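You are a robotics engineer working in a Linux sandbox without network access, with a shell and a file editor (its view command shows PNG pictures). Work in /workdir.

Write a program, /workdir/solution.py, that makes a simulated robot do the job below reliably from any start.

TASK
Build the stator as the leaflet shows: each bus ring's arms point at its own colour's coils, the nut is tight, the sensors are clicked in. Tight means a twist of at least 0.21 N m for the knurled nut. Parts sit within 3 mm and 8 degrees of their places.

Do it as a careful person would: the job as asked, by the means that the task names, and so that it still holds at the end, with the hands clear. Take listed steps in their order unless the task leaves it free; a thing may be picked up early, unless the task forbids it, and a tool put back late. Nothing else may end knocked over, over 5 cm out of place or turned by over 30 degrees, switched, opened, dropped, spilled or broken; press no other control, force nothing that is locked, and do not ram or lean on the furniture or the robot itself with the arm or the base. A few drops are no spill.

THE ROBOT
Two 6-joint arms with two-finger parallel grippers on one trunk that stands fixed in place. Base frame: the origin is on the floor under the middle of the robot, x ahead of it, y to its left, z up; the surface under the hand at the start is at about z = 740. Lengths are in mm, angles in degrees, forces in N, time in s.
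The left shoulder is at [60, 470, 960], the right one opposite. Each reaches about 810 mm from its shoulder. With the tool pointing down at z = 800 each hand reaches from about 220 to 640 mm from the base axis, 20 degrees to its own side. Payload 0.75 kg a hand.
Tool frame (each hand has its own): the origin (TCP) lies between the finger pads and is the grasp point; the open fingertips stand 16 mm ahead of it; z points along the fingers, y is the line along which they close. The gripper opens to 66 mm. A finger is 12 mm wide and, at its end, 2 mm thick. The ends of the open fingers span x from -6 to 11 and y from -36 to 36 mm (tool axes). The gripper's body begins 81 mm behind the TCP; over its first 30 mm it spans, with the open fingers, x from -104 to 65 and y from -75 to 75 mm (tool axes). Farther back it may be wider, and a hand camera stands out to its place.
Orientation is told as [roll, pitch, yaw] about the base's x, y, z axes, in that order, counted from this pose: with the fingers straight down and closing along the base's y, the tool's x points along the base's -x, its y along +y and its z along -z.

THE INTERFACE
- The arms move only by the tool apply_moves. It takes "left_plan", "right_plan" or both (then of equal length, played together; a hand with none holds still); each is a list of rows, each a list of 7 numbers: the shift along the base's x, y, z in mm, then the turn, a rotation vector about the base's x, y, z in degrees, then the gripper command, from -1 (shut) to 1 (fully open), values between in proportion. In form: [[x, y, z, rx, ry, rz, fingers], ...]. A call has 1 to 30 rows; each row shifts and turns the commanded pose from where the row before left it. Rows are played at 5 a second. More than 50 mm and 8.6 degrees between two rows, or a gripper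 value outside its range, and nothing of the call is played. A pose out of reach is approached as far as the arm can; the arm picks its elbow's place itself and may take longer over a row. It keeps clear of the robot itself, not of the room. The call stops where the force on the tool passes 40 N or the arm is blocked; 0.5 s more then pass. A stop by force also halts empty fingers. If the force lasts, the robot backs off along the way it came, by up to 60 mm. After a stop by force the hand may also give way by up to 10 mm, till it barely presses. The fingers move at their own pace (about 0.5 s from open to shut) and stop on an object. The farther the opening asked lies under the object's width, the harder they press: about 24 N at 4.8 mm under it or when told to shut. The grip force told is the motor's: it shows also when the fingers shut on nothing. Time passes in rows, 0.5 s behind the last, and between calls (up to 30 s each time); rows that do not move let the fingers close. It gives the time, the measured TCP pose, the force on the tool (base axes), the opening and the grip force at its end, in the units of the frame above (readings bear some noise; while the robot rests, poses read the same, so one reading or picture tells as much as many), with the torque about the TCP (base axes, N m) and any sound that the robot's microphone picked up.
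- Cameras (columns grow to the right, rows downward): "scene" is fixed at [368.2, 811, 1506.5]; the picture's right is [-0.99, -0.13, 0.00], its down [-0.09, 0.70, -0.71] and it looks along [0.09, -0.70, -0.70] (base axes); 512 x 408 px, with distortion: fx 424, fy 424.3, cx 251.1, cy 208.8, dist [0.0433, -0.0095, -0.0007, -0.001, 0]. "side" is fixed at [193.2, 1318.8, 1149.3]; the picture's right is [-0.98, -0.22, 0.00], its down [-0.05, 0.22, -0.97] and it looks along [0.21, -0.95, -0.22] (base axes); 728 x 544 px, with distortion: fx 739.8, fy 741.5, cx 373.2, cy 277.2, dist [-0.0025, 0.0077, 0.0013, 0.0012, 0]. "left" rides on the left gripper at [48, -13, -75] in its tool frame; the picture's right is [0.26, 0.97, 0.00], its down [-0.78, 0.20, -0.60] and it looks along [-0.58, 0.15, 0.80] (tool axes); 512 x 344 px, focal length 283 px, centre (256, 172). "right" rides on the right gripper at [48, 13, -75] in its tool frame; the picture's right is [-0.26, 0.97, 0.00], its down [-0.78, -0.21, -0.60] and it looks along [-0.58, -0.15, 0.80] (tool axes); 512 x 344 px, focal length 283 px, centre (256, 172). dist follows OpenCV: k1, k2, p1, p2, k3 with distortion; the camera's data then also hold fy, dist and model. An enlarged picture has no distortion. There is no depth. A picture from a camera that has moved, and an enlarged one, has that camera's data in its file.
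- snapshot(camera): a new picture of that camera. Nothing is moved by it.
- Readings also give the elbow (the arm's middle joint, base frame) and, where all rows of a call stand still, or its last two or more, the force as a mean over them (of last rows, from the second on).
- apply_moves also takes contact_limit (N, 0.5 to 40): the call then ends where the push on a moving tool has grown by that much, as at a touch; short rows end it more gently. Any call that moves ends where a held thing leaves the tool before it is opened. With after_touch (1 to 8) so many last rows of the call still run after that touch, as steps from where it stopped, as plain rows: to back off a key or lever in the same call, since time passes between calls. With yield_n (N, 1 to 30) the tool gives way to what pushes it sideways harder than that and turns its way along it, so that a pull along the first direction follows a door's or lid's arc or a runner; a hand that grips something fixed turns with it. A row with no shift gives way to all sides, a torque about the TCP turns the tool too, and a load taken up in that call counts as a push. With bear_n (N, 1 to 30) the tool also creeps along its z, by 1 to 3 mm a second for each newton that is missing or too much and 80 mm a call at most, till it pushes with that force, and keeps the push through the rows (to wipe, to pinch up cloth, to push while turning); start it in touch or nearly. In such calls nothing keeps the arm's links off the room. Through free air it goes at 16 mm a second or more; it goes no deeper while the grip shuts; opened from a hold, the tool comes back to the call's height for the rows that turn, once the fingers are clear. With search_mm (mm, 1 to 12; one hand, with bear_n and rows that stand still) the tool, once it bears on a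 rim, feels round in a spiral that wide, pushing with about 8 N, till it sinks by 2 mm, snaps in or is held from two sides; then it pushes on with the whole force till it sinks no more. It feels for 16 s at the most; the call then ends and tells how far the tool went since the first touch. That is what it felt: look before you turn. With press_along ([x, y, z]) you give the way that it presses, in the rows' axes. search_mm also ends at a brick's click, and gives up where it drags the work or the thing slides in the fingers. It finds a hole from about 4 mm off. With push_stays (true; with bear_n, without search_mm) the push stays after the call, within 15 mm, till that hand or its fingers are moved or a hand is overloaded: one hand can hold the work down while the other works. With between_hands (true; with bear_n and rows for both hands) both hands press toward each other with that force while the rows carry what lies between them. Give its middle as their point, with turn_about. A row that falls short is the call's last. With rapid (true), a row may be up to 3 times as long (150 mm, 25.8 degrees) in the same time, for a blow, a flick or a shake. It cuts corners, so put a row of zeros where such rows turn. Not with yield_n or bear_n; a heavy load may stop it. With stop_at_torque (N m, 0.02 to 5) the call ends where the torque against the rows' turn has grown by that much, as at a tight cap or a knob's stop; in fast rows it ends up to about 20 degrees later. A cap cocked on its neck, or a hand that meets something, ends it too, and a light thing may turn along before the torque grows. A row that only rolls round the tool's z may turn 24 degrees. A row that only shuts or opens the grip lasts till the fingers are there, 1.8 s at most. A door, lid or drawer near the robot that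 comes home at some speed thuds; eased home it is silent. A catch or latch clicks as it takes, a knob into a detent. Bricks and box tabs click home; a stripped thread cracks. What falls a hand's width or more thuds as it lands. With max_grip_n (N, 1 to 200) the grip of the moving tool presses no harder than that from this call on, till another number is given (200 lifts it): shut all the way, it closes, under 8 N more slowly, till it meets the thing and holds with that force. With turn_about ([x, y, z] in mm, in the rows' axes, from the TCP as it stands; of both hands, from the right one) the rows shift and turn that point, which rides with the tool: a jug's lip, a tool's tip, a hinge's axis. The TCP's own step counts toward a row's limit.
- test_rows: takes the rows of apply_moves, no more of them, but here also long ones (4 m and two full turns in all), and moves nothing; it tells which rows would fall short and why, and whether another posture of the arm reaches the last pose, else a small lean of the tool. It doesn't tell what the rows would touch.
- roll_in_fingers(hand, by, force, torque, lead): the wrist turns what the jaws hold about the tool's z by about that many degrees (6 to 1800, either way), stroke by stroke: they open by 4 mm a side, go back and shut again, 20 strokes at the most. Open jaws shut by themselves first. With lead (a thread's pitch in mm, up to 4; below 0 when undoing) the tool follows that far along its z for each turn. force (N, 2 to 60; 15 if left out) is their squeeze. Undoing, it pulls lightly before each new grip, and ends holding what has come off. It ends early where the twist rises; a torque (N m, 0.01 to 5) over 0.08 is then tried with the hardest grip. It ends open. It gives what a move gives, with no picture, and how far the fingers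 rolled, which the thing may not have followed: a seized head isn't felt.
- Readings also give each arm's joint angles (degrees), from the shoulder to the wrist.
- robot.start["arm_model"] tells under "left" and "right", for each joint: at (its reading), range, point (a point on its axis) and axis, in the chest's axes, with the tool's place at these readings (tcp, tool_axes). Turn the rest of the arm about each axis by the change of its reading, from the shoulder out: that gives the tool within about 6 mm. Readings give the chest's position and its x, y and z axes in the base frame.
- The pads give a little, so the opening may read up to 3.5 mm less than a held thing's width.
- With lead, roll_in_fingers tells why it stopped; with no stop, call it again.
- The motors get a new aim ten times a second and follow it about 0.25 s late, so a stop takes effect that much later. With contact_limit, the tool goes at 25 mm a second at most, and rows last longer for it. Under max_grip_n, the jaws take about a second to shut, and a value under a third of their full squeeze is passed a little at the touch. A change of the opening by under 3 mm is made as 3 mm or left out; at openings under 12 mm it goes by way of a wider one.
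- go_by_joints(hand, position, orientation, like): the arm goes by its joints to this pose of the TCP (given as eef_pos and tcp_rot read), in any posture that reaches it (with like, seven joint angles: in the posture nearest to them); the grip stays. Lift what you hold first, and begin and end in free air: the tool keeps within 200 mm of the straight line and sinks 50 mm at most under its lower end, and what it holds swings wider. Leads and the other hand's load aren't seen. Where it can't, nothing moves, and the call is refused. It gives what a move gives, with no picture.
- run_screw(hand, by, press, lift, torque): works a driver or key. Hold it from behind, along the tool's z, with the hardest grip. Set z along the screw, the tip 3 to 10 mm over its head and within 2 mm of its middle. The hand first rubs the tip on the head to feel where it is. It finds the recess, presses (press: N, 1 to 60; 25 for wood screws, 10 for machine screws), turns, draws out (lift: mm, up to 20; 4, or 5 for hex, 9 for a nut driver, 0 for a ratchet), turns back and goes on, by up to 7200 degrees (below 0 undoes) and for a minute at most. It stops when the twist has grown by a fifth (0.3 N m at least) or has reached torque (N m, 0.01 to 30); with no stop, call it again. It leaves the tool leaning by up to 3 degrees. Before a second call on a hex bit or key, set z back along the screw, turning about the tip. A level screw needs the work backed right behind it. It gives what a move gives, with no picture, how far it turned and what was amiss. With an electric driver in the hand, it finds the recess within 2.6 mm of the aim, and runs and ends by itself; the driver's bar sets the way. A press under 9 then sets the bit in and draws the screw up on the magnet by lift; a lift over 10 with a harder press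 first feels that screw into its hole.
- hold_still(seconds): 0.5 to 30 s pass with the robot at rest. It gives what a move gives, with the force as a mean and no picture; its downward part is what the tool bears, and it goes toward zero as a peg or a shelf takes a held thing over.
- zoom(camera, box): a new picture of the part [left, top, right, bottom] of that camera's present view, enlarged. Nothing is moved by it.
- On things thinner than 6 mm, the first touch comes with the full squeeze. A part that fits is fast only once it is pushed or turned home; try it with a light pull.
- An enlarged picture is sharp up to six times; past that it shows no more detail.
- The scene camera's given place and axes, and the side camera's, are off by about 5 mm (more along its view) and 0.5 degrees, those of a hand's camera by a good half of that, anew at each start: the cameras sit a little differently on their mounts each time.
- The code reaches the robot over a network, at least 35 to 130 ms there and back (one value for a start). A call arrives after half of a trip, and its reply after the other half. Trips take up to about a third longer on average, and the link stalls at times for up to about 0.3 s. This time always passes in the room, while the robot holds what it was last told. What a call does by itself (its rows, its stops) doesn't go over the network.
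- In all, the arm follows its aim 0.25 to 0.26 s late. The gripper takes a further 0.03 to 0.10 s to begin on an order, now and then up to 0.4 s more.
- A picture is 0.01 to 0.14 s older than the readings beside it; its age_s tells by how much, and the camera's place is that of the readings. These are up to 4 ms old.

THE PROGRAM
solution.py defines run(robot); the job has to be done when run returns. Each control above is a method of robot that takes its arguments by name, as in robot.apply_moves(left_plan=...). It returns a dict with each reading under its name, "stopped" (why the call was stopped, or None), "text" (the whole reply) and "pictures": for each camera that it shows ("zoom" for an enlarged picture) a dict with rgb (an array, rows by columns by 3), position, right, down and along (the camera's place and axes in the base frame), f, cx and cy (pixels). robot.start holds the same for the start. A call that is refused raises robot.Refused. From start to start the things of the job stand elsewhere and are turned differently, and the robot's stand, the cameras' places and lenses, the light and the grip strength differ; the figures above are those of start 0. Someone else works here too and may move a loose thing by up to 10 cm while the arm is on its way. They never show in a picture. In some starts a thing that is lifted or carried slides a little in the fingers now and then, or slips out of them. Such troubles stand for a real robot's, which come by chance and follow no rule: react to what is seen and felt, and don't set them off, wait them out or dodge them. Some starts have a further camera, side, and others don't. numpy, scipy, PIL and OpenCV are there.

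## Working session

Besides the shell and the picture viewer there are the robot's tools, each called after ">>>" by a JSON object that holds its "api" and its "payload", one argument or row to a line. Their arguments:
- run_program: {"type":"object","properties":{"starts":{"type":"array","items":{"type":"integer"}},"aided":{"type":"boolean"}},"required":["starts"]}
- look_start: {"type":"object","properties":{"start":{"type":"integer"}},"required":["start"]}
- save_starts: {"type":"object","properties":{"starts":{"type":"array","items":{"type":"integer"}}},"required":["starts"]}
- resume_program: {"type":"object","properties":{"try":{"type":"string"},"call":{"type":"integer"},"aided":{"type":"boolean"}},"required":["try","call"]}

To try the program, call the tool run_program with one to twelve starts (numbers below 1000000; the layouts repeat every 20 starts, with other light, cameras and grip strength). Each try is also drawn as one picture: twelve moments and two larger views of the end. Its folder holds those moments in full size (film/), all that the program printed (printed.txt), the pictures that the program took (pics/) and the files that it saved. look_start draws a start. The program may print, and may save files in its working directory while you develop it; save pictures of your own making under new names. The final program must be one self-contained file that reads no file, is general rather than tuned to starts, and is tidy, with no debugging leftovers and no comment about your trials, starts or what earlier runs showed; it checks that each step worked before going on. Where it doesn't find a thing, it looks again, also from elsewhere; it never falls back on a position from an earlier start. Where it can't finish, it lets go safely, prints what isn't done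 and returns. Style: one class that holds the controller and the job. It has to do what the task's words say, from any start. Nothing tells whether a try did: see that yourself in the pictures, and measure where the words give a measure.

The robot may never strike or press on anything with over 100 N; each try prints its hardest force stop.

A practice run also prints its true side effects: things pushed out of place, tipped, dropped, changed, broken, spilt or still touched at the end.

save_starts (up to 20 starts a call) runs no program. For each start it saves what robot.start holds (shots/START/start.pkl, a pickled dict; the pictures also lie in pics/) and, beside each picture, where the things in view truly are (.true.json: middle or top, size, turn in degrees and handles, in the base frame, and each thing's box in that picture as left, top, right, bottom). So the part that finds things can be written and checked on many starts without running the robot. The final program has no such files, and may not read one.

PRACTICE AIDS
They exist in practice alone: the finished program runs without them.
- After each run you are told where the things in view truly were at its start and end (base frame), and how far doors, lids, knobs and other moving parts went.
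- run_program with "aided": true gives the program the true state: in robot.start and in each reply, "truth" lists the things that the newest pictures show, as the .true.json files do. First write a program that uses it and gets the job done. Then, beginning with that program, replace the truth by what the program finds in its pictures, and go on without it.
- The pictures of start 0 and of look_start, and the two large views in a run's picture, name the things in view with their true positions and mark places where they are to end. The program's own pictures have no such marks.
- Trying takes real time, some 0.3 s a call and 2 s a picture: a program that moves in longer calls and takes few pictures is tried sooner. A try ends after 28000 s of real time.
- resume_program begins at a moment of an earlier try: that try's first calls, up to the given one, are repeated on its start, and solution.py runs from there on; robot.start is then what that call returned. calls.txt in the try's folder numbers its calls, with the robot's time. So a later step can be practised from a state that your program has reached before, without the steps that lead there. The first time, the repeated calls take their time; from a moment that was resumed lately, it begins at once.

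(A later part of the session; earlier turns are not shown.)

```bash
cd /workdir; cat dev/see.py dev/plan.py
```

```text
from arm import *  # dev

CELL, MAP_CORNER, MAP_SIZE = 2.0, np.array([100.0, -760.0]), (420, 800)
MAP_POINTS = np.stack(np.meshgrid(*[np.arange(n) for n in MAP_SIZE], indexing="ij"), -1) * CELL + MAP_CORNER
ERROR_SPREAD = np.r_[[1.3] * 6, 2.5, 2.5, 3, 0.4, 0.4, 0.01, 0.3, 0.3, 1, 0.4, 0.4, 0.4]
SLACK_SPREAD = np.array([0.05, 0.05, 0.08, 0.15, 0.15, 0.15])
SHAPE_SPREAD = np.array([0.15, 0.15, 0.25, 0.1, 0.1, 0.1])


def cells(points):
    """The map cells under these points, as an index."""
    index = np.round((np.asarray(points)[..., :2] - MAP_CORNER) / CELL).astype(int)
    return index[..., 0].clip(0, MAP_SIZE[0] - 1), index[..., 1].clip(0, MAP_SIZE[1] - 1)


def from_above(view, camera, image, height):
    """A picture laid onto the map at a height, and where the view really shows the map."""
    seen = carry(inv(camera), np.dstack([MAP_POINTS, np.full(MAP_SIZE, height)]))
    pixels = project(view, seen).clip(-9, 2000)
    steep = np.linalg.norm(seen, axis=2) < 2.2 * (camera[2, 3] - height)
    return lookup(image, pixels), is_free(view, pixels) & (seen[..., 2] > 15) & steep


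def disc_centres(view, camera, radius, height, count=2):
    """The likeliest middles of a level circle."""
    image, shown = from_above(view, camera, view["image"], height)
    layers = edge_layers(image, cv2.erode(shown.astype(np.uint8), np.ones((3, 3))))
    half = int(radius / CELL) + 2
    v, u = np.mgrid[-half:half + 1, -half:half + 1]
    ring, angle = np.abs(np.hypot(u, v) - radius / CELL) < 1, np.arctan2(v, u)
    score = sum(cv2.filter2D(layer, -1, (ring * wave(2 * angle)).astype(np.float32) / ring.sum())
                for layer, wave in zip(layers, (np.cos, np.sin)))
    peaks = np.argwhere((score >= cv2.dilate(score, np.ones((15, 15)))) & (score > 0.1))
    return [MAP_POINTS[tuple(peak)] for peak in sorted(peaks, key=lambda peak: -score[tuple(peak)])[:count]]


def rested(camera, frame, rest):
    """The pose on the bench that looks to the camera like this one in its own frame."""
    ground, eye = camera @ frame @ inv(rest), camera[:3, 3]
    sight = ground[:3, 3] - eye
    x, y, _ = eye + sight * (TABLE - eye[2]) / sight[2]
    return flat(x, y, TABLE, yaw_of(ground)) @ rest


def paint_shares(view, mask):
    counts = np.bincount(view["paint"][mask & (view["free"] > 0)], minlength=len(PAINTS))
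    return dict(zip(PAINTS, counts / max(counts.sum(), 1)))


def appearance(view, kind, frame):
    """How much of a shape's place is in sight, the colours in it, those just beside it and those round it."""
    points = carry(frame, CORES[kind])
    if points[:, 2].min() < 15:
        return 0.0, None, None, None
    scale = view["f"] / frame[2, 3]
    inside, beside, around = (silhouette(view, points, margin) for margin in (0, 1.5 + scale, 2 + 9 * scale))
    area = cv2.contourArea(cv2.convexHull(project(view, points).astype(np.float32)))
    shown = (inside & (view["free"] > 0)).sum() / max(area, 1)
    near = silhouette(view, points, 3 + 2.5 * scale) & ~beside
    return shown, paint_shares(view, inside), paint_shares(view, near), paint_shares(view, around & ~beside)


def marks(view, kind, frame):
    """What a ring's copper arms or a sensor's white dot, where they should show, add to a match or take from it."""
    points = carry(frame, RING_ARMS if kind == "ring" else SENSOR_DOT)
    pixels = project(view, points)
    free = is_free(view, pixels)
    if kind == "ring":
        copper = lookup(np.float32(view["paint"] == PAINTS.index("copper")), pixels)[free].sum()
        return 0.6 * min((copper + 2) / (free.sum() + 4) - 0.6, 0)
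    if kind == "sensor" and frame[:3, 2] @ unit(points[0]) < -0.35 and free[:4].all() and free[4:].sum() > 2:
        light = lookup(view["image"], pixels).mean(1) + 1
        return float(np.interp(light[:4].mean() / np.median(light[4:][free[4:]]), (1.1, 1.9), (-0.2, 0.2)))
    return 0.0


def marked(view, kind, fit):
    return dict(fit, match=fit["match"] + marks(view, kind, fit["pose"]))


def likeness(view, kind, fit, on_mat):
    """How much a fitted shape looks like the part itself, and the colour that it has."""
    shown, inside, beside, around = appearance(view, kind, fit["pose"])
    if shown < 0.55 or fit["count"] < 16:
        return 0.0, None
    colour = max(LOOKS[kind][0], key=inside.get)
    filled = min((inside[colour] + 0.2 * (kind == "coil") * inside["copper"]) / FILL[kind], 1)
    flaws = 0.5 * (1 - filled) + 0.5 * beside[colour] + on_mat * max(0.5 - around["mat"], 0)
    return marked(view, kind, fit)["match"] - flaws, colour


def patches(view, camera, colour, known):
    """The middles of the patches of a colour that lie within sight on the bench, with their areas."""
    mask = ((view["paint"] == PAINTS.index(colour)) & (view["free"] > 0) & ~known).astype(np.uint8)
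    _, _, stats, centres = cv2.connectedComponentsWithStats(cv2.morphologyEx(mask, cv2.MORPH_OPEN, np.ones((2, 2))))
    for count, pixel in sorted(zip(stats[1:, cv2.CC_STAT_AREA], centres[1:].tolist()), reverse=True):
        spot = on_level(view, camera, np.array(pixel), TABLE + 10)
        sight, depth = np.linalg.norm(spot - camera[:3, 3]), carry(inv(camera), spot)[2]
        if spot[0] > BENCH_EDGE and sight < min(600, 2.6 * (camera[2, 3] - TABLE)):
            yield spot, count * depth ** 3 / sight / view["f"] ** 2


GOOD_MATCH = {"stator": 0.4, "coil": 0.45, "ring": 0.45, "washer": 0.45, "nut": 0.45, "sensor": 0.38, "holder": 0.35}
FILL = {"coil": 0.3, "ring": 0.65, "washer": 0.7, "nut": 0.6, "sensor": 0.9, "holder": 0.85}
SURE_MATCH, ODD_PENALTY = 0.68, 0.07
from see import *  # dev

PARK = {"left": (330, 520, 980), "right": (330, -520, 980)}
HARD_MARGIN, SOFT_MARGIN = np.array([3, 0.8, 3, 5, 3, 4]), np.array([10, 6, 14, 25, 15, 15])
PLATFORM = np.float32(135 * (MAP_POINTS[..., 0] < 182))
STROKE, THREAD, TIGHT = 158.0, 8.5, 0.31
LOOK_BACK = pose((0, 0, -45))
RADII = {kind: np.hypot(*corners[:, :2].T).max() for kind, corners in CORNERS.items()} | {"sensor": 19.0}
SPOTS = MAP_POINTS[::10, ::10]
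DETOUR = 1.6
CARRY_STEP, BOWS = 22.0, np.vstack([np.zeros(2), ngon(40, 8), ngon(85, 8)])
STATOR_CIRCLES = np.array([[0, 0, 92], [103, -35, 35], [103, 35, 35]])


def coil_seats(*angles):
    return [flat(0, 0, DISC_TOP, angle) @ pose((COIL_RADIUS, 0, 0)) for angle in angles]


STEPS = [("coil", "red", coil_seats(-15, 15, 165, 195)),
         ("coil", "yellow", coil_seats(45, 75, 225, 255)),
         ("coil", "blue", coil_seats(105, 135, 285, 315)),
         ("ring", "red", [flat(0, 0, BOSS_TOP, 0)]),
         ("ring", "yellow", [flat(0, 0, BOSS_TOP + 9, 60)]),
         ("ring", "blue", [flat(0, 0, BOSS_TOP + 18, 120)]),
         ("washer", None, [flat(0, 0, BOSS_TOP + 27)]),
         ("nut", None, [flat(0, 0, BOSS_TOP + 35)]),
         ("sensor", None, [flat(SOCKET_RADIUS, k * SOCKET_PITCH, SOCKET_FLOOR, 0) for k in (-1, 0, 1)])]
NEEDED = {("stator", None): 1} | {(kind, colour): len(seats) for kind, colour, seats in STEPS}
ENTRIES = {"coil": TOOTH_TOP, "ring": HEX_TOP, "washer": STUD_TOP, "nut": STUD_TOP, "sensor": SOCKET_TOP}


def headings(*angles):
    return [rot((0, 0, angle))[:, 0] for angle in angles]


def askew(*angles):
    """Lines across a lying sensor that are so far off square."""
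    return [line for angle in angles for line in (rot((angle, 0, 0))[:, 1], rot((0, angle, 0))[:, 0])]


# Ways to pinch a part: its point between the pads, the lines to close along, its width, how far the tips may
# pass that point, and how much worse than the best way this is. A rough pinch only serves to fetch a part nearer.
ROUGH = 1.5
PINCHES = {
    "coil": [((0, 0, 12), headings(0), 42, 3, 0.0), ((0, 0, 12), headings(90), 44, 1, 0.6),
             ((0, 0, 12), [(0, 0, 1)], 24, 6, 0.3)],
    "ring": [((0, 0, 4.5), headings(90), 52, 3, 0.0), ((0, 0, 4.5), headings(48, 69, 111, 132), 52, 3, 0.2)],
    "washer": [((0, 0, 4), headings(*range(0, 180, 30)), 48, 2.5, 0.0)],
    "nut": [((0, 0, 9.5), headings(*range(0, 180, 30)), 32, 5, 0.0)],
    "sensor": [((0, 0, 27), headings(90), 15.8, 4, 0.0), ((0, 0, 27), headings(0), 11.4, 4, 0.1),
               ((0, 0, 17), [(0, 0, 1)], 33.9, 4, 0.4), ((0, 0, 17), askew(-18, 18), 26, 4, ROUGH),
               ((0, 0, 17), askew(-72, -36, 36, 72), 37, 4, ROUGH + 0.5), ((0, 0, 4), askew(0), 14, 2, ROUGH)],
}
NARROWEST = {kind: 0.68 * min(pinch[2] for pinch in pinches) for kind, pinches in PINCHES.items()}


def grasps_of(kind):
    """Fingertip poses in a part's frame that suit one of its rests, with room to spare and for cramped places."""
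    grasps = []
    for (spare, floor, extra), rest, pinch in product(((14, 1.5, 0), (8, 4.5, 0.9)), RESTS[kind], PINCHES[kind]):
        middle, lines, width, depth, cost = pinch
        up, height, rough = rest[2, :3], carry(rest, middle)[2], cost >= ROUGH
        slant = 0.1 if rough else 0.35
        for line, flip, tilt in product(np.array(lines, float), (1, -1), range(-50, 51, 10)):
            if abs(line @ up) < slant and not (rough and rest is UPRIGHT):
                along = rot(flip * line * tilt) @ unit(line * (line @ up) - up)
                axes = np.c_[np.cross(flip * line, along), flip * line, along]
                lowest = 5.2 * abs(axes[:, 0] @ up) + (width + spare) / 2 * abs(line @ up)
                lift = max(floor + lowest - height - depth * along @ up, 0)
                aside = TIP[0, 3] if kind == "nut" else 0
                grasps.append(SimpleNamespace(
                    pose=pose(middle + lift * up, axes) @ pose((aside, 0, depth)), width=width,
                    opening=min(width + spare, 66), cost=cost + extra, slant=slant, rough=rough,
                    plain=not (rough or extra), final=along[2] < -0.9999 and cost < 0.3))
    return grasps


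GRASPS = {kind: grasps_of(kind) for kind in PINCHES}
BODY = np.array([*product(np.linspace(-107, 62, 9), np.linspace(-75, 75, 7), [-99]),
                 *product([-138, -60, 62], np.linspace(-60, 60, 5), [-129, -170]),
                 *product([35, 62], [-30, 0, 30], [-86]), *product([-45, 45], [-45, 0, 45], [-215])])


def finger_points(opening):
    return np.array([[x, side * (opening / 2 + y), -back]
                     for back in (0, 6, 13, 21, 30, 41, 55, 75) for side in (-1, 1)
                     for x in (-5.2 - 0.15 * back, 0, 5.2 + 0.22 * back) for y in (0, 0.9 + 0.39 * back)])


def grown(image, by):
    size = 2 * int(round(by / CELL)) + 1
    return cv2.dilate(image.astype(np.float32), cv2.getStructuringElement(cv2.MORPH_ELLIPSE, (size, size)))


def raise_heights(heights, kind, place):
    """Enters a thing into a map of heights over the bench."""
    corners = carry(place, CORNERS[kind])
    window = tuple(slice(index.min(), index.max() + 1) for index in cells(corners))
    for planes in moved(place, SHAPES[kind])[1]:
        rise = np.where(np.abs(planes[:, 2]) < 1e-6, 1e-6, planes[:, 2])
        limits = (planes[:, 3] + 0.5 - MAP_POINTS[window] @ planes[:, :2].T) / rise
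        top, bottom = limits[..., rise > 0].min(-1), limits[..., rise < 0].max(-1)
        heights[window] = np.maximum(heights[window], np.where(top > bottom, top - TABLE, 0))


def clearance(heights, tips, points):
    """For each fingertip pose, how far these points of the hand stay above the height map."""
    result = np.empty(len(tips))
    for k in range(0, len(tips), 2000):
        spots = points @ tips[k:k + 2000, :3, :3].transpose(0, 2, 1) + tips[k:k + 2000, None, :3, 3]
        result[k:k + 2000] = (spots[..., 2] - TABLE - heights[cells(spots)]).min(1)
    return result


def low_way(tips, bow, heights, open_mat, points, margin):
    """Bends a straight way sideways and lays it low over what is there. Gives the risk of a fall on it, and its poses."""
    tips, share = tips.copy(), np.linspace(0, 1, len(tips))[:, None]
    tips[:, :2, 3] += 4 * share * (1 - share) * bow
    tips[1:-1, 2, 3] = tips[[0, -1], 2, 3].min()
    needed = tips[:, 2, 3] + np.maximum(margin - clearance(heights, tips, points), 0)
    steps = np.r_[0, np.linalg.norm(np.diff(tips[:, :2, 3], axis=0), axis=1)]
    apart = np.abs(np.subtract.outer(np.cumsum(steps), np.cumsum(steps)))
    tips[:, 2, 3] = (needed - 1.2 * np.maximum(apart - CARRY_STEP, 0)).max(1)
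    return steps @ (((tips[:, 2, 3] - TABLE) / 40) ** 2 + np.where(open_mat[cells(tips[:, :3, 3])], 1, 7)), tips


def evenly(tips, joints):
    """The joint angles along a way, taken at an even pace."""
    rows = np.array([row_between(a, b) for a, b in zip(tips, tips[1:])]).reshape(-1, 2, 3)
    progress = np.r_[0, np.cumsum((np.linalg.norm(rows, axis=2) / [CARRY_STEP, 7.5]).max(1))]
    marks = np.linspace(0, progress[-1], int(progress[-1]) + 2)[1:]
    return list(np.array([np.interp(marks, progress, angles) for angles in joints.T]).T)


def cheapest(hops):
    return min(hops, key=lambda hop: hop.cost)


def to_segments(points, start, shifts):
    """The distance of each point from each straight way that begins at start."""
    away = points[:, None] - start
    share = ((away * shifts).sum(-1) / np.maximum((shifts ** 2).sum(-1), 1e-9)).clip(0, 1)
    return np.linalg.norm(away - share[..., None] * shifts, axis=-1)
```

```bash
cd /workdir; cat dev/cls_see.py
```

```text
from plan import *  # dev


class StatorBuilder:
    """Drives both arms, keeps track of what lies where, and builds the stator."""

    def __init__(self, robot):
        self.robot = robot
        start = robot.start
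        self.arms = {hand: arm_geometry(start["arm_model"][hand], start["chest position"]) for hand in HANDS}
        self.sounds = ""
        self.take(start)
        self.command = dict(self.read)
        self.aim = dict(self.joints)
        self.opening = {hand: 66.0 for hand in HANDS}
        self.lead = {hand: np.zeros((2, 6)) for hand in HANDS}
        views = {hand: make_view(start["pictures"][hand]) for hand in HANDS}
        self.lenses = {hand: {key: views[hand][key] for key in ("f", "centre", "free")} for hand in HANDS}
        self.told = {hand: inv(self.read[hand]) @ views[hand]["pose"] for hand in HANDS}
        self.mounts = {hand: inv(TIP) @ self.told[hand] for hand in HANDS}
        self.mats = {hand: np.array([125.0, 137.0, 126.0]) for hand in HANDS}
        self.last_sighted = dict(self.joints)
        self.spans = {hand: np.arange(24) + 24 * k for k, hand in enumerate(HANDS)}
        self.state = np.zeros(48)
        self.covariance = np.diag(np.tile(np.r_[ERROR_SPREAD, SLACK_SPREAD], 2) ** 2)
        self.things, self.refuted, self.stator, self.held, self.misses = [], [], None, None, 0
        self.mat_votes, self.pale_votes = np.zeros(MAP_SIZE), np.zeros(MAP_SIZE)
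        self.bench, self.backdrop = np.zeros(MAP_SIZE, bool), np.zeros(MAP_SIZE, np.float32)
        self.parked = {hand: True for hand in HANDS}
        self.chance = np.random.default_rng(0)

    def take(self, reply):
        self.reply = reply
        self.sounds += reply.get("heard") or ""
        turns = {hand: Rotation.from_euler("xyz", reply[hand + "_tcp_rot"], degrees=True) for hand in HANDS}
        self.read = {hand: pose(reply[hand + "_eef_pos"], turns[hand].as_matrix() @ DOWN) for hand in HANDS}
        self.joints = {hand: inverse(self.arms[hand], self.read[hand]) for hand in HANDS}

    # ---- Where the hands and the things truly are: one filter for the arms' errors and the things' places.

    def corrections(self, hand, errors=None):
        errors = self.state[self.spans[hand]] if errors is None else errors
        shoulder = self.arms[hand][0]
        return (pose(shoulder + errors[6:9], errors[9:12]) @ pose(-shoulder), errors[:6] + errors[18:],
                TIP @ pose(errors[12:15], errors[15:18]))

    def tip(self, hand, joints=None, errors=None):
        """The pose of the middle between the fingertips."""
        base, offsets, tool = self.corrections(hand, errors)
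        return base @ forward(self.arms[hand], (self.joints[hand] if joints is None else joints) + offsets) @ tool

    def joints_for(self, hand, tip):
        base, offsets, tool = self.corrections(hand)
        return inverse(self.arms[hand], inv(base) @ tip @ inv(tool)) - offsets

    def camera(self, view, errors=None):
        return self.tip(view["hand"], view["joints"], errors) @ self.mounts[view["hand"]]

    def place_of(self, thing):
        if thing is self.held:
            return self.tip(thing.hand) @ thing.grip
        if thing.seat is not None:
            return self.place_of(self.stator) @ thing.seat
        x, y, yaw = self.state[thing.span]
        return flat(x, y, TABLE, yaw) @ thing.rest

    def middle_of(self, thing):
        return carry(self.place_of(thing), MIDDLES[thing.kind])

    def add_thing(self, kind, colour, place, rest):
        thing = SimpleNamespace(number=len(self.state), kind=kind, colour=colour, seat=None, goal=None, match=0.0,
                                doubtful=False, failures=0.0, drives=0, span=len(self.state) + np.arange(3))
        self.state, self.covariance = np.pad(self.state, (0, 3)), np.pad(self.covariance, (0, 3))
        self.things.append(thing)
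        self.set_place(thing, place, rest)
        return thing

    def set_place(self, thing, place, rest, spread=8.0):
        """Enters where a thing lies. Without a rest, it has tumbled and may lean anyhow."""
        thing.tumbled = rest is None
        thing.rest = pose(-np.r_[place[:2, 3], TABLE]) @ place if thing.tumbled else rest
        ground = place @ inv(thing.rest)
        self.state[thing.span] = [*ground[:2, 3], yaw_of(ground)]
        self.covariance[thing.span] = self.covariance[:, thing.span] = 0
        self.covariance[thing.span, thing.span] = spread ** 2

    def expect(self, view, thing):
        """A thing's pose in a view, its covariance, and how that pose goes with the filter's state."""
        span, place = self.spans[view["hand"]], self.place_of(thing)
        frame = inv(self.camera(view)) @ place
        rates = np.zeros((6, len(self.state)))
        for index, nudge in zip(span[:18], np.eye(24)):
            rates[:, index] = offset(frame, inv(self.camera(view, self.state[span] + 0.1 * nudge)) @ place) / 0.1
        rates[:, span[18:]] = rates[:, span[:6]]
        ground = place @ inv(thing.rest)
        for index, nudge in zip(thing.span, (pose((0.1, 0, 0)) @ ground, pose((0, 0.1, 0)) @ ground,
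                                             ground @ flat(0, 0, 0, 0.1))):
            rates[:, index] = offset(place, nudge @ thing.rest) / 0.1
        own = SHAPE_SPREAD * (1 if thing is self.stator else [1.5, 1.5, 2, 5, 5, 5]) + 4 * thing.tumbled
        return frame, rates @ self.covariance @ rates.T + np.diag(own ** 2), rates

    def shape_of(self, thing):
        parts = [moved(part.seat, SHAPES[part.kind]) for part in self.things if part.seat is not None]
        return join(SHAPES["stator"], *parts) if thing.kind == "stator" else SHAPES[thing.kind]

    def sight(self, view, thing):
        """Fits a known thing in a view and learns from it. Gives how well it matched, 0 if not at all."""
        frame, spread, rates = self.expect(view, thing)
        shape = self.shape_of(thing)
        doubt = np.sqrt(np.trace(spread[:3, :3])) * view["f"] / max(np.linalg.norm(frame[:3, 3]), 50)
        guess = slide_search(view, shape, frame, 4 + 2.5 * doubt)[1]
        fit = marked(view, thing.kind, fit_edges(view, shape, guess, 4 * spread, anchor=frame))
        change, weight = offset(frame, fit["pose"]), np.linalg.inv(spread)
        self.note("sight", view, thing, fit, change, change @ weight @ change)  # log
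        if fit["match"] < GOOD_MATCH[thing.kind] or fit["count"] < 25 or change @ weight @ change > 60:
            return 0.0
        gain = self.covariance @ rates.T @ weight
        self.state = self.state + gain @ change
        self.covariance = self.covariance - gain @ (spread - np.linalg.inv(fit["info"] / 4 + weight)) @ gain.T
        if thing.tumbled:
            self.set_place(thing, self.camera(view) @ fit["pose"], None, 2.0)
        view["seen"].append(thing)
        thing.match = fit["match"]
        return fit["match"]

    # ---- Looking

    def picture(self, hand):
        view = make_view(self.robot.snapshot(camera=hand)["pictures"][hand])
        self.joints[hand] = inverse(self.arms[hand], view["pose"] @ inv(self.told[hand]))
        view.update(hand=hand, joints=self.joints[hand], opening=self.reply[hand + "_opening"], seen=[])
        return view

    def prepare(self, view):
        """Masks the fingers, sorts the colours, and lets the filter forget the slack of the last posture."""
        hand = view["hand"]
        for hull in finger_hulls(view["opening"]):
            view["free"][silhouette(view, carry(inv(self.mounts[hand]), hull), 4)] = 0
        pixels = np.argwhere(view["free"][::4, ::4])[:, ::-1] * 4.0
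        ground = on_level(view, self.camera(view), pixels, TABLE)
        bare = (np.abs(ground[:, 0] - 465) < 175) & (np.abs(ground[:, 1] - 100) < 450)
        if self.stator:
            bare &= np.linalg.norm(ground - self.place_of(self.stator)[:3, 3], axis=1) > 150
        if bare.sum() > 300:
            self.mats[hand] = np.median(lookup(view["image"], pixels[bare]), 0)
        view["paint"] = paint(view, self.mats[hand])
        slack = self.spans[hand][18:]
        kept = np.exp(-np.abs(view["joints"] - self.last_sighted[hand]).max() / 12)
        self.state[slack] *= kept
        self.covariance[slack] *= kept
        self.covariance[:, slack] *= kept
        self.covariance[slack, slack] += (1 - kept ** 2) * SLACK_SPREAD ** 2
        self.last_sighted[hand] = view["joints"]
        return view

    def calibrate_mount(self, hand, views):
        """Finds the camera's true place from where it sees the hand's own fingertips."""
        guess, shifts = inv(self.mounts[hand]), []
        for view in views:
            outline = finger_outline(view["opening"])
            tries = [slide_search(view, outline, raised(guess, depth), 50) for depth in range(-18, 19, 2)]
            fit = fit_edges(view, outline, max(tries, key=lambda one: one[0])[1], [8, 8, 8, 0.3, 0.3, 0.3], anchor=guess)
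            shifts.append((fit["match"], offset(fit["pose"], guess)[:3]))
            del view["layers"]
        best = sorted(shifts, key=lambda shift: -shift[0])[:3]
        self.note("mount", hand, shifts)  # log
        self.mounts[hand] = pose(np.median([shift for _, shift in best], 0)) @ self.mounts[hand]

    def best_pose(self, view, kind, spot, rests):
        """Tries these ways for a part to rest on the bench near a spot. Gives score, colour, place and rest."""
        camera, shape, results = self.camera(view), SHAPES[kind], []
        pixel, height = project(view, carry(inv(camera), spot)), 1 + self.doubt(view["hand"])
        reach = (30 if kind == "holder" else 14) * view["f"] / np.linalg.norm(spot - camera[:3, 3])
        widths = (6, 4, *SHARP) if reach > 20 else SHARP
        for rest in rests:
            x, y, _ = on_level(view, camera, pixel, TABLE + 0.7 * carry(rest, CORES[kind])[:, 2].max())
            tries = [slide_search(view, shape, inv(camera) @ flat(x, y, TABLE, yaw) @ rest, reach)
                     for yaw in range(0, PERIODS[kind] if rest[2, 2] > 0.9 else 360, 15)]
            turn = np.kron(np.eye(2), rest[:3, :3])
            spread = turn.T @ np.diag(np.square([6, 6, height, 0.7, 0.7, 10])) @ turn
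            for _, frame in sorted(tries, key=lambda one: -one[0] - marks(view, kind, one[1]))[:3]:
                fit = fit_edges(view, shape, inv(camera) @ rested(camera, frame, rest), spread, widths)
                results.append((*likeness(view, kind, fit, True), rested(camera, fit["pose"], rest), rest))
        return max(results, key=lambda result: result[0])

    def tumbled_pose(self, view, kind, spot):
        """Like best_pose, for a part that may have fallen anyhow, also onto other things."""
        camera, shape, results = self.camera(view), SHAPES[kind], []
        pixel, half = project(view, carry(inv(camera), spot)), 4 + MIDDLES[kind].max() / 2
        ray = np.array([on_level(view, camera, pixel, TABLE + level) for level in np.arange(90 + half, half - 1, -3)])
        itself = [thing for thing in self.loose() if np.linalg.norm(self.middle_of(thing) - ray, axis=1).min() < 20]
        support = grown(self.heights(*itself), 6)
        under = support[cells(ray)] + TABLE + half + 0.1 >= ray[:, 2]
        middle = ray[np.argmax(under & (ray[:, 2] < camera[2, 3] - 30))]
        reach, sight = 18 * view["f"] / np.linalg.norm(middle - camera[:3, 3]), middle - camera[:3, 3]
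        tries = [slide_search(view, shape, inv(camera) @ flat(*middle, yaw) @ lean, reach)
                 for lean in LEANS[kind] for yaw in range(0, 360, 18)]
        for _, frame in sorted(tries, key=lambda one: -one[0])[:30]:
            for _ in range(2):
                fit = fit_edges(view, shape, frame, [5, 5, 5, 10, 10, 10], SHARP)
                frame = fit["pose"]
            (score, colour), place = likeness(view, kind, fit, False), camera @ frame
            sunk = max(TABLE - carry(place, CORNERS[kind])[:, 2].min(), 0)
            rise = sunk - max(clearance(support, place[None], CORNERS[kind])[0], 0)
            results.append((score - ODD_PENALTY - abs(rise) / 100, colour, pose(sight * rise / sight[2]) @ place, None))
        return max(results, key=lambda result: result[0])

    def doubt(self, hand):
        """How far the height of a hand may be off."""
        span, joints = self.spans[hand], self.last_sighted[hand]
        rates = [self.tip(hand, joints, self.state[span] + nudge)[2, 3] for nudge in np.eye(24)]
        rates = np.array(rates) - self.tip(hand, joints)[2, 3]
        return float(np.sqrt(rates @ self.covariance[np.ix_(span, span)] @ rates))

    def find_stator(self, view):
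        camera, shape, best = self.camera(view), SHAPES["stator"], {"match": 0.0}
        for x, y in disc_centres(view, camera, 91, TABLE + 10):
            tries = [slide_search(view, shape, inv(camera) @ flat(x, y, TABLE, yaw), 12) for yaw in range(0, 30, 5)]
            frame = max(tries, key=lambda one: one[0])[1]
            fit = fit_edges(view, shape, frame, [8, 8, 8, 2, 2, 5], widths=(5, 4, 3, 2, 1.4, 1, 0.7))
            if fit["count"] > 250 and fit["match"] > best["match"]:
                best = fit
        if best["match"] < 0.4:
            return
        tab = np.array([[x, y, 12.8] for x in (97, 123) for y in (-52, -20, 20, 52)])
        frames = [best["pose"] @ flat(0, 0, 0, 30 * k) for k in range(12)]
        pixels = np.array([project(view, carry(frame, tab)) for frame in frames])
        colours = lookup(view["paint"].astype(np.float32), pixels.round())
        votes = np.where(is_free(view, pixels), 1.0 * (colours == PAINTS.index("pale"))
                         - (colours == PAINTS.index("mat")), 0).sum(1)
        frame = frames[np.argmax(votes)]
        self.note("stator", view, best, votes)  # log
        if votes.max() >= 3 and votes.max() >= np.sort(votes)[-2] + 2:
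            place = rested(camera, frame, UPRIGHT)
            if self.stator:
                self.set_place(self.stator, place, UPRIGHT)
            else:
                self.stator = self.add_thing("stator", None, place, UPRIGHT)
            self.sight(view, self.stator)

    def outline(self, view, thing, margin=3):
        return silhouette(view, carry(inv(self.camera(view)) @ self.place_of(thing), CORNERS[thing.kind]), margin)

    def check_grip(self, view):
        """Measures how the held part sits in the fingers, and hides it from further searches."""
        thing, to_camera = self.held, inv(self.mounts[view["hand"]])
        turn = np.kron(np.eye(2), thing.grip[:3, :3])
        spread, fits = turn.T @ np.diag(np.square([4, 1, 4, 2, 10, 5])) @ turn, []
        for tilt in (0, -12, 12):
            frame = to_camera @ pose(turn=(0, tilt, 0)) @ thing.grip
            guess = slide_search(view, SHAPES[thing.kind], frame, 15)[1]
            fits.append(marked(view, thing.kind, fit_edges(view, SHAPES[thing.kind], guess, spread, anchor=frame)))
        fit = max(fits, key=lambda one: one["match"] - 0.05 * (one is not fits[0]))
        self.note("grip", view, thing, fit, offset(thing.grip, inv(to_camera) @ fit["pose"]))  # log
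        if fit["match"] > GOOD_MATCH[thing.kind] - 0.1:
            thing.grip = inv(to_camera) @ fit["pose"]
            view["seen"].append(thing)
        view["free"][self.outline(view, thing, 4)] = 0
        view.pop("layers", None)

    def check_stator(self, view):
        if self.stator:
            frame = inv(self.camera(view)) @ self.place_of(self.stator)
            if len(edge_points(view, SHAPES["stator"], frame)[0]) > 80 and self.sight(view, self.stator):
                return
        self.find_stator(view)

    def check_pockets(self, view, holder):
        """Looks for the white dots of sensors that stand in the holder."""
        for along in (-36, 0, 36):
            place = self.place_of(holder) @ flat(along, 0, 0, 90) @ POCKET
            if any(np.linalg.norm((self.place_of(thing) - place)[:2, 3]) < 12 for thing in self.loose()):
                continue
            frame = inv(self.camera(view)) @ place
            shown, inside, _, _ = appearance(view, "sensor", frame)
            dot = silhouette(view, carry(frame, np.c_[ngon(4, 8), np.full(8, 33.9)]))
            if shown > 0.7:  # log
                self.note("pocket", view, along, inside["dark"], paint_shares(view, dot))  # log
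            if shown > 0.7 and inside["dark"] > 0.6 and 0.12 < paint_shares(view, dot)["pale"] < 0.7:
                self.sight(view, self.add_thing("sensor", None, place, POCKET))

    def take_stock(self, view):
        """Checks the things that a view should show, and adds those that it shows besides."""
        camera = self.camera(view)
        known, unmatched = np.zeros(view["free"].shape, bool), []
        for thing in self.things:
            if thing is self.stator or thing.seat is not None:
                known |= self.outline(view, thing)
        for thing in [thing for thing in self.things if thing.seat is None and thing not in (self.stator, self.held)]:
            shown, inside, _, _ = appearance(view, thing.kind, inv(camera) @ self.place_of(thing))
            match = self.sight(view, thing) if shown > 0.5 else None
            if match == 0 and shown > 0.7 and inside["mat"] > 0.6:
                self.things.remove(thing)
            elif match == 0:
                unmatched.append(thing)
            elif match and match < SURE_MATCH and shown > 0.7 and thing.kind == "coil":
                self.discover(view, ["coil"], self.middle_of(thing))
            if match and thing.kind == "holder":
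                self.check_pockets(view, thing)
            if shown > 0 and match != 0:
                known |= self.outline(view, thing)
        for colour in ("red", "yellow", "blue", "pale", "dark"):
            for spot, area in patches(view, camera, colour, known):
                kinds = [kind for kind, (colours, low, high) in LOOKS.items() if colour in colours and low < area < high]
                if kinds:
                    self.discover(view, kinds, spot)
        for holder, sensor in product([thing for thing in self.things if thing.kind == "holder"], self.loose("sensor")):
            x, y, _ = np.abs((inv(self.place_of(holder)) @ self.place_of(sensor))[:3, 3])
            astray = sensor is not self.held and sensor.rest is not POCKET and not sensor.tumbled
            if x < 50 and y < 17 and astray and sensor in self.things:
                self.things.remove(sensor)
        for thing in unmatched:
            if thing in self.things and self.surplus(thing.kind, thing.colour) > 0:
                self.things.remove(thing)
        view["known"] = known

    def discover(self, view, kinds, spot, fallen=False):
        """Enters the part that lies at a spot, in place of any that was thought to lie there and fits worse."""
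        found = [(kind, *self.best_pose(view, kind, spot, (RESTS if fallen else USUAL_RESTS)[kind])) for kind in kinds]
        if fallen and found[0][1] < SURE_MATCH - ODD_PENALTY:
            found.append((kinds[0], *self.tumbled_pose(view, kinds[0], spot)))
        kind, score, colour, place, rest = max(found, key=lambda one: one[1])
        self.note("discover", view, spot, found)  # log
        colour, middle = colour if kind in ("coil", "ring") else None, carry(place, MIDDLES[kind])
        near = [thing for thing in self.things if thing not in (self.stator, self.held)
                and np.linalg.norm(self.middle_of(thing) - middle) < (26 if rest is None and thing.seat is None else 18)
                and (rest is not None or (thing.kind, thing.colour) == (kind, colour))]
        doubtful = fallen and score < SURE_MATCH and np.linalg.norm((place - self.camera(view))[:3, 3]) > 220
        rivals = [thing.match + 0.03 if thing.kind == kind and apart(kind, place, self.place_of(thing)) > 3 else np.inf
                  for thing in near if thing in view["seen"]]
        if any(thing.seat is not None for thing in near) or score < max([0.3 if doubtful else 0.42] + rivals):
            return
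        self.things = [thing for thing in self.things if thing not in near]
        thing = self.add_thing(kind, colour, place, rest)
        thing.doubtful = doubtful
        if self.sight(view, thing) and kind == "holder":
            self.check_pockets(view, thing)

    def hunt(self, view):
        """Looks for the missing parts by their colours, however and on whatever they lie."""
        camera = self.camera(view)
        for kind, colour in self.missing():
            for shade in [colour] if colour else LOOKS.get(kind, [()])[0]:
                known = np.zeros(view["free"].shape, bool)
                for thing in self.things:
                    if thing is self.stator:
                        for piece in STATOR_PIECES.get(shade, []):
                            known |= silhouette(view, carry(inv(camera) @ self.place_of(thing), piece), 2)
                    elif shade in ([thing.colour] if thing.colour else LOOKS[thing.kind][0]):
                        known |= self.outline(view, thing, 2)
                spots = [spot for spot, area in patches(view, camera, shade, known)
                         if 0.6 * LOOKS[kind][1] < area < 1.3 * LOOKS[kind][2] and self.backdrop[cells(spot)] < 40
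                         and sum(np.linalg.norm(spot[:2] - other) < 25 for other in self.refuted) < 3]
                for spot in spots[:3]:
                    if (kind, colour) in self.missing():
                        self.discover(view, [kind], spot, fallen=True)

    def chart(self, view):
        """Maps the bench mat and the leaflet or wall that rises behind it. What seemed a part off the mat is none."""
        view["free"][view["known"]] = 0
        for votes, colour in ((self.mat_votes, "mat"), (self.pale_votes, "pale")):
            share, shown = from_above(view, self.camera(view), np.float32(view["paint"] == PAINTS.index(colour)), TABLE)
            votes += share * shown
        mat = (self.mat_votes > 0.7).astype(np.uint8)
        tall = cv2.morphologyEx(np.uint8(self.pale_votes > 3 * self.mat_votes + 0.5), cv2.MORPH_CLOSE, np.ones((9, 9)))
        tall = cv2.morphologyEx(tall, cv2.MORPH_OPEN, np.ones((20, 40)))
        behind = np.maximum.accumulate((tall > 0) & (np.cumsum(mat, 0) > 60), 0)
        self.backdrop = np.minimum(2.2 * CELL * np.cumsum(behind, 0), 300).astype(np.float32)
        mat = cv2.morphologyEx(mat, cv2.MORPH_OPEN, np.ones((5, 5)))
        astray = np.pad((grown(mat, 40) == 0)[1:-1, 1:-1], 1, constant_values=True) | (self.backdrop > 40)
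        if self.stator:
            astray &= np.linalg.norm(MAP_POINTS - self.place_of(self.stator)[:2, 3], axis=2) > 135
        for thing in self.loose():
            if thing is not self.held and thing.match < SURE_MATCH and astray[cells(self.middle_of(thing))]:
                self.things.remove(thing)
        mat[(self.heights() > 0) & (PLATFORM == 0)] = 1
        self.bench = (cv2.morphologyEx(mat, cv2.MORPH_CLOSE, np.ones((40, 40))) > 0) & ~behind

    def study(self, view, hunt=False):
        self.prepare(view)
        if self.held:
            self.check_grip(view)
        self.check_stator(view)
        if hunt:
            self.hunt(view)
        self.take_stock(view)
        self.note("view", view)  # log
        return view

    def look(self, hand):
        return self.study(self.picture(hand))

    def outlooks(self, hand):
        """Poses for looking over the bench, each with the ground that it shows."""
        view = dict(self.lenses[hand], free=self.lenses[hand]["free"].copy())
        for hull in finger_hulls(66):
            view["free"][silhouette(view, carry(inv(self.mounts[hand]), hull), 4)] = 0
        view["free"] = cv2.erode(view["free"], np.ones((35, 35)), borderValue=0)
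        ground = np.dstack([MAP_POINTS, np.full(MAP_SIZE, TABLE)])[::10, ::10]
        side = 1 if hand == "right" else -1
        for heading, out, turn, pitch in product(range(-30, 76, 15), (260, 340, 420, 490), (-45, 0, 45), (-18, 0)):
            x, y, _ = self.arms[hand][0] + rot((0, 0, side * heading)) @ (out, 0, 0)
            tip = tool_pose((x, y, TABLE + 200), side * heading + turn, pitch)
            if x > 200 and np.isfinite(self.strain(hand, tip)):
                seen = carry(inv(tip @ self.mounts[hand]), ground)
                yield hand, tip, is_free(view, project(view, seen)) & (seen[..., 2] > 0) & (np.linalg.norm(seen, axis=2) < 460)

    def scan(self, wanted, hands=HANDS):
        """Takes the picture that shows most of the wanted ground, and strikes that ground off."""
        hand, tip, shown = max((outlook for hand in hands for outlook in self.outlooks(hand)),
                               key=lambda outlook: wanted[outlook[2]].sum() * (0.85 if self.parked[outlook[0]] else 1))
        wanted[shown] *= 0.08
        self.opening[hand] = 66.0
        self.travel(hand, tip, 30.0)
        return self.picture(hand)

    def ground_near(self, middle, spread):
        within = (self.ranges(SPOTS).min(0) < 740) & (SPOTS[..., 0] > BENCH_EDGE)
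        return np.exp(-0.5 * ((SPOTS - middle) ** 2).sum(2) / spread ** 2) * within

    def ranges(self, spots):
        """How far these spots lie from each shoulder."""
        return np.array([np.linalg.norm(spots - self.arms[hand][0][:2], axis=-1) for hand in HANDS])

    def surplus(self, kind, colour):
        """How many more things of a kind are known than the job takes."""
        return sum((thing.kind, thing.colour) == (kind, colour) for thing in self.things) - NEEDED.get((kind, colour), 1)

    def missing(self):
        return [sort for sort in NEEDED if self.surplus(*sort) < 0]

    def survey(self):
        """Looks over the whole bench with both hands' cameras."""
        for hand in HANDS:
            self.go_to(hand, inverse(self.arms[hand], tool_pose(PARK[hand], 0)))
        wanted = self.ground_near((470, 80), 330)
        views = [self.scan(wanted, [hand]) for hand in HANDS for _ in range(4)]
        for hand in HANDS:
            self.calibrate_mount(hand, [view for view in views if view["hand"] == hand])
        for view in sorted(views, key=lambda view: -len(disc_centres(view, self.camera(view), 91, TABLE + 10))):
            self.chart(self.study(view))
        for _ in range(8):
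            if not self.missing():
                break
            self.chart(self.study(self.scan(wanted), hunt=True))

    def inspect(self, thing):
        """Looks at a part anew from close by, each time from another side."""
        middle, points = self.middle_of(thing), np.vstack([BODY, finger_points(66)])
        tips = np.array([tool_pose(middle, yaw, pitch) @ pose((0, 0, -60))
                         for yaw in range(0, 360, 30) for pitch in range(-30, 46, 15)])
        costs = np.array([self.strain(hand, tips) for hand in HANDS]) + self.chance.random((2, len(tips))) + tips[:, 2, 2]
        costs[:, clearance(grown(self.heights(), 14), tips, points) < 12] = np.inf
        side, best = np.unravel_index(np.argmin(costs), costs.shape)
        self.things.remove(thing)
        self.refuted.append(middle[:2])
        if np.isfinite(costs.min()):
            self.opening[HANDS[side]] = 66.0
            self.travel(HANDS[side], tips[best], 25.0)
            self.discover(self.look(HANDS[side]), [thing.kind], middle, fallen=True)

    def search(self, middle):
        """Looks round a place, and farther and farther from it, until nothing is missing."""
        wanted = self.ground_near(middle, 90) + 0.01 * self.ground_near(middle, 400)
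        for _ in range(10):
            self.chart(self.study(self.scan(wanted), hunt=True))
            if not self.missing():
                break
```

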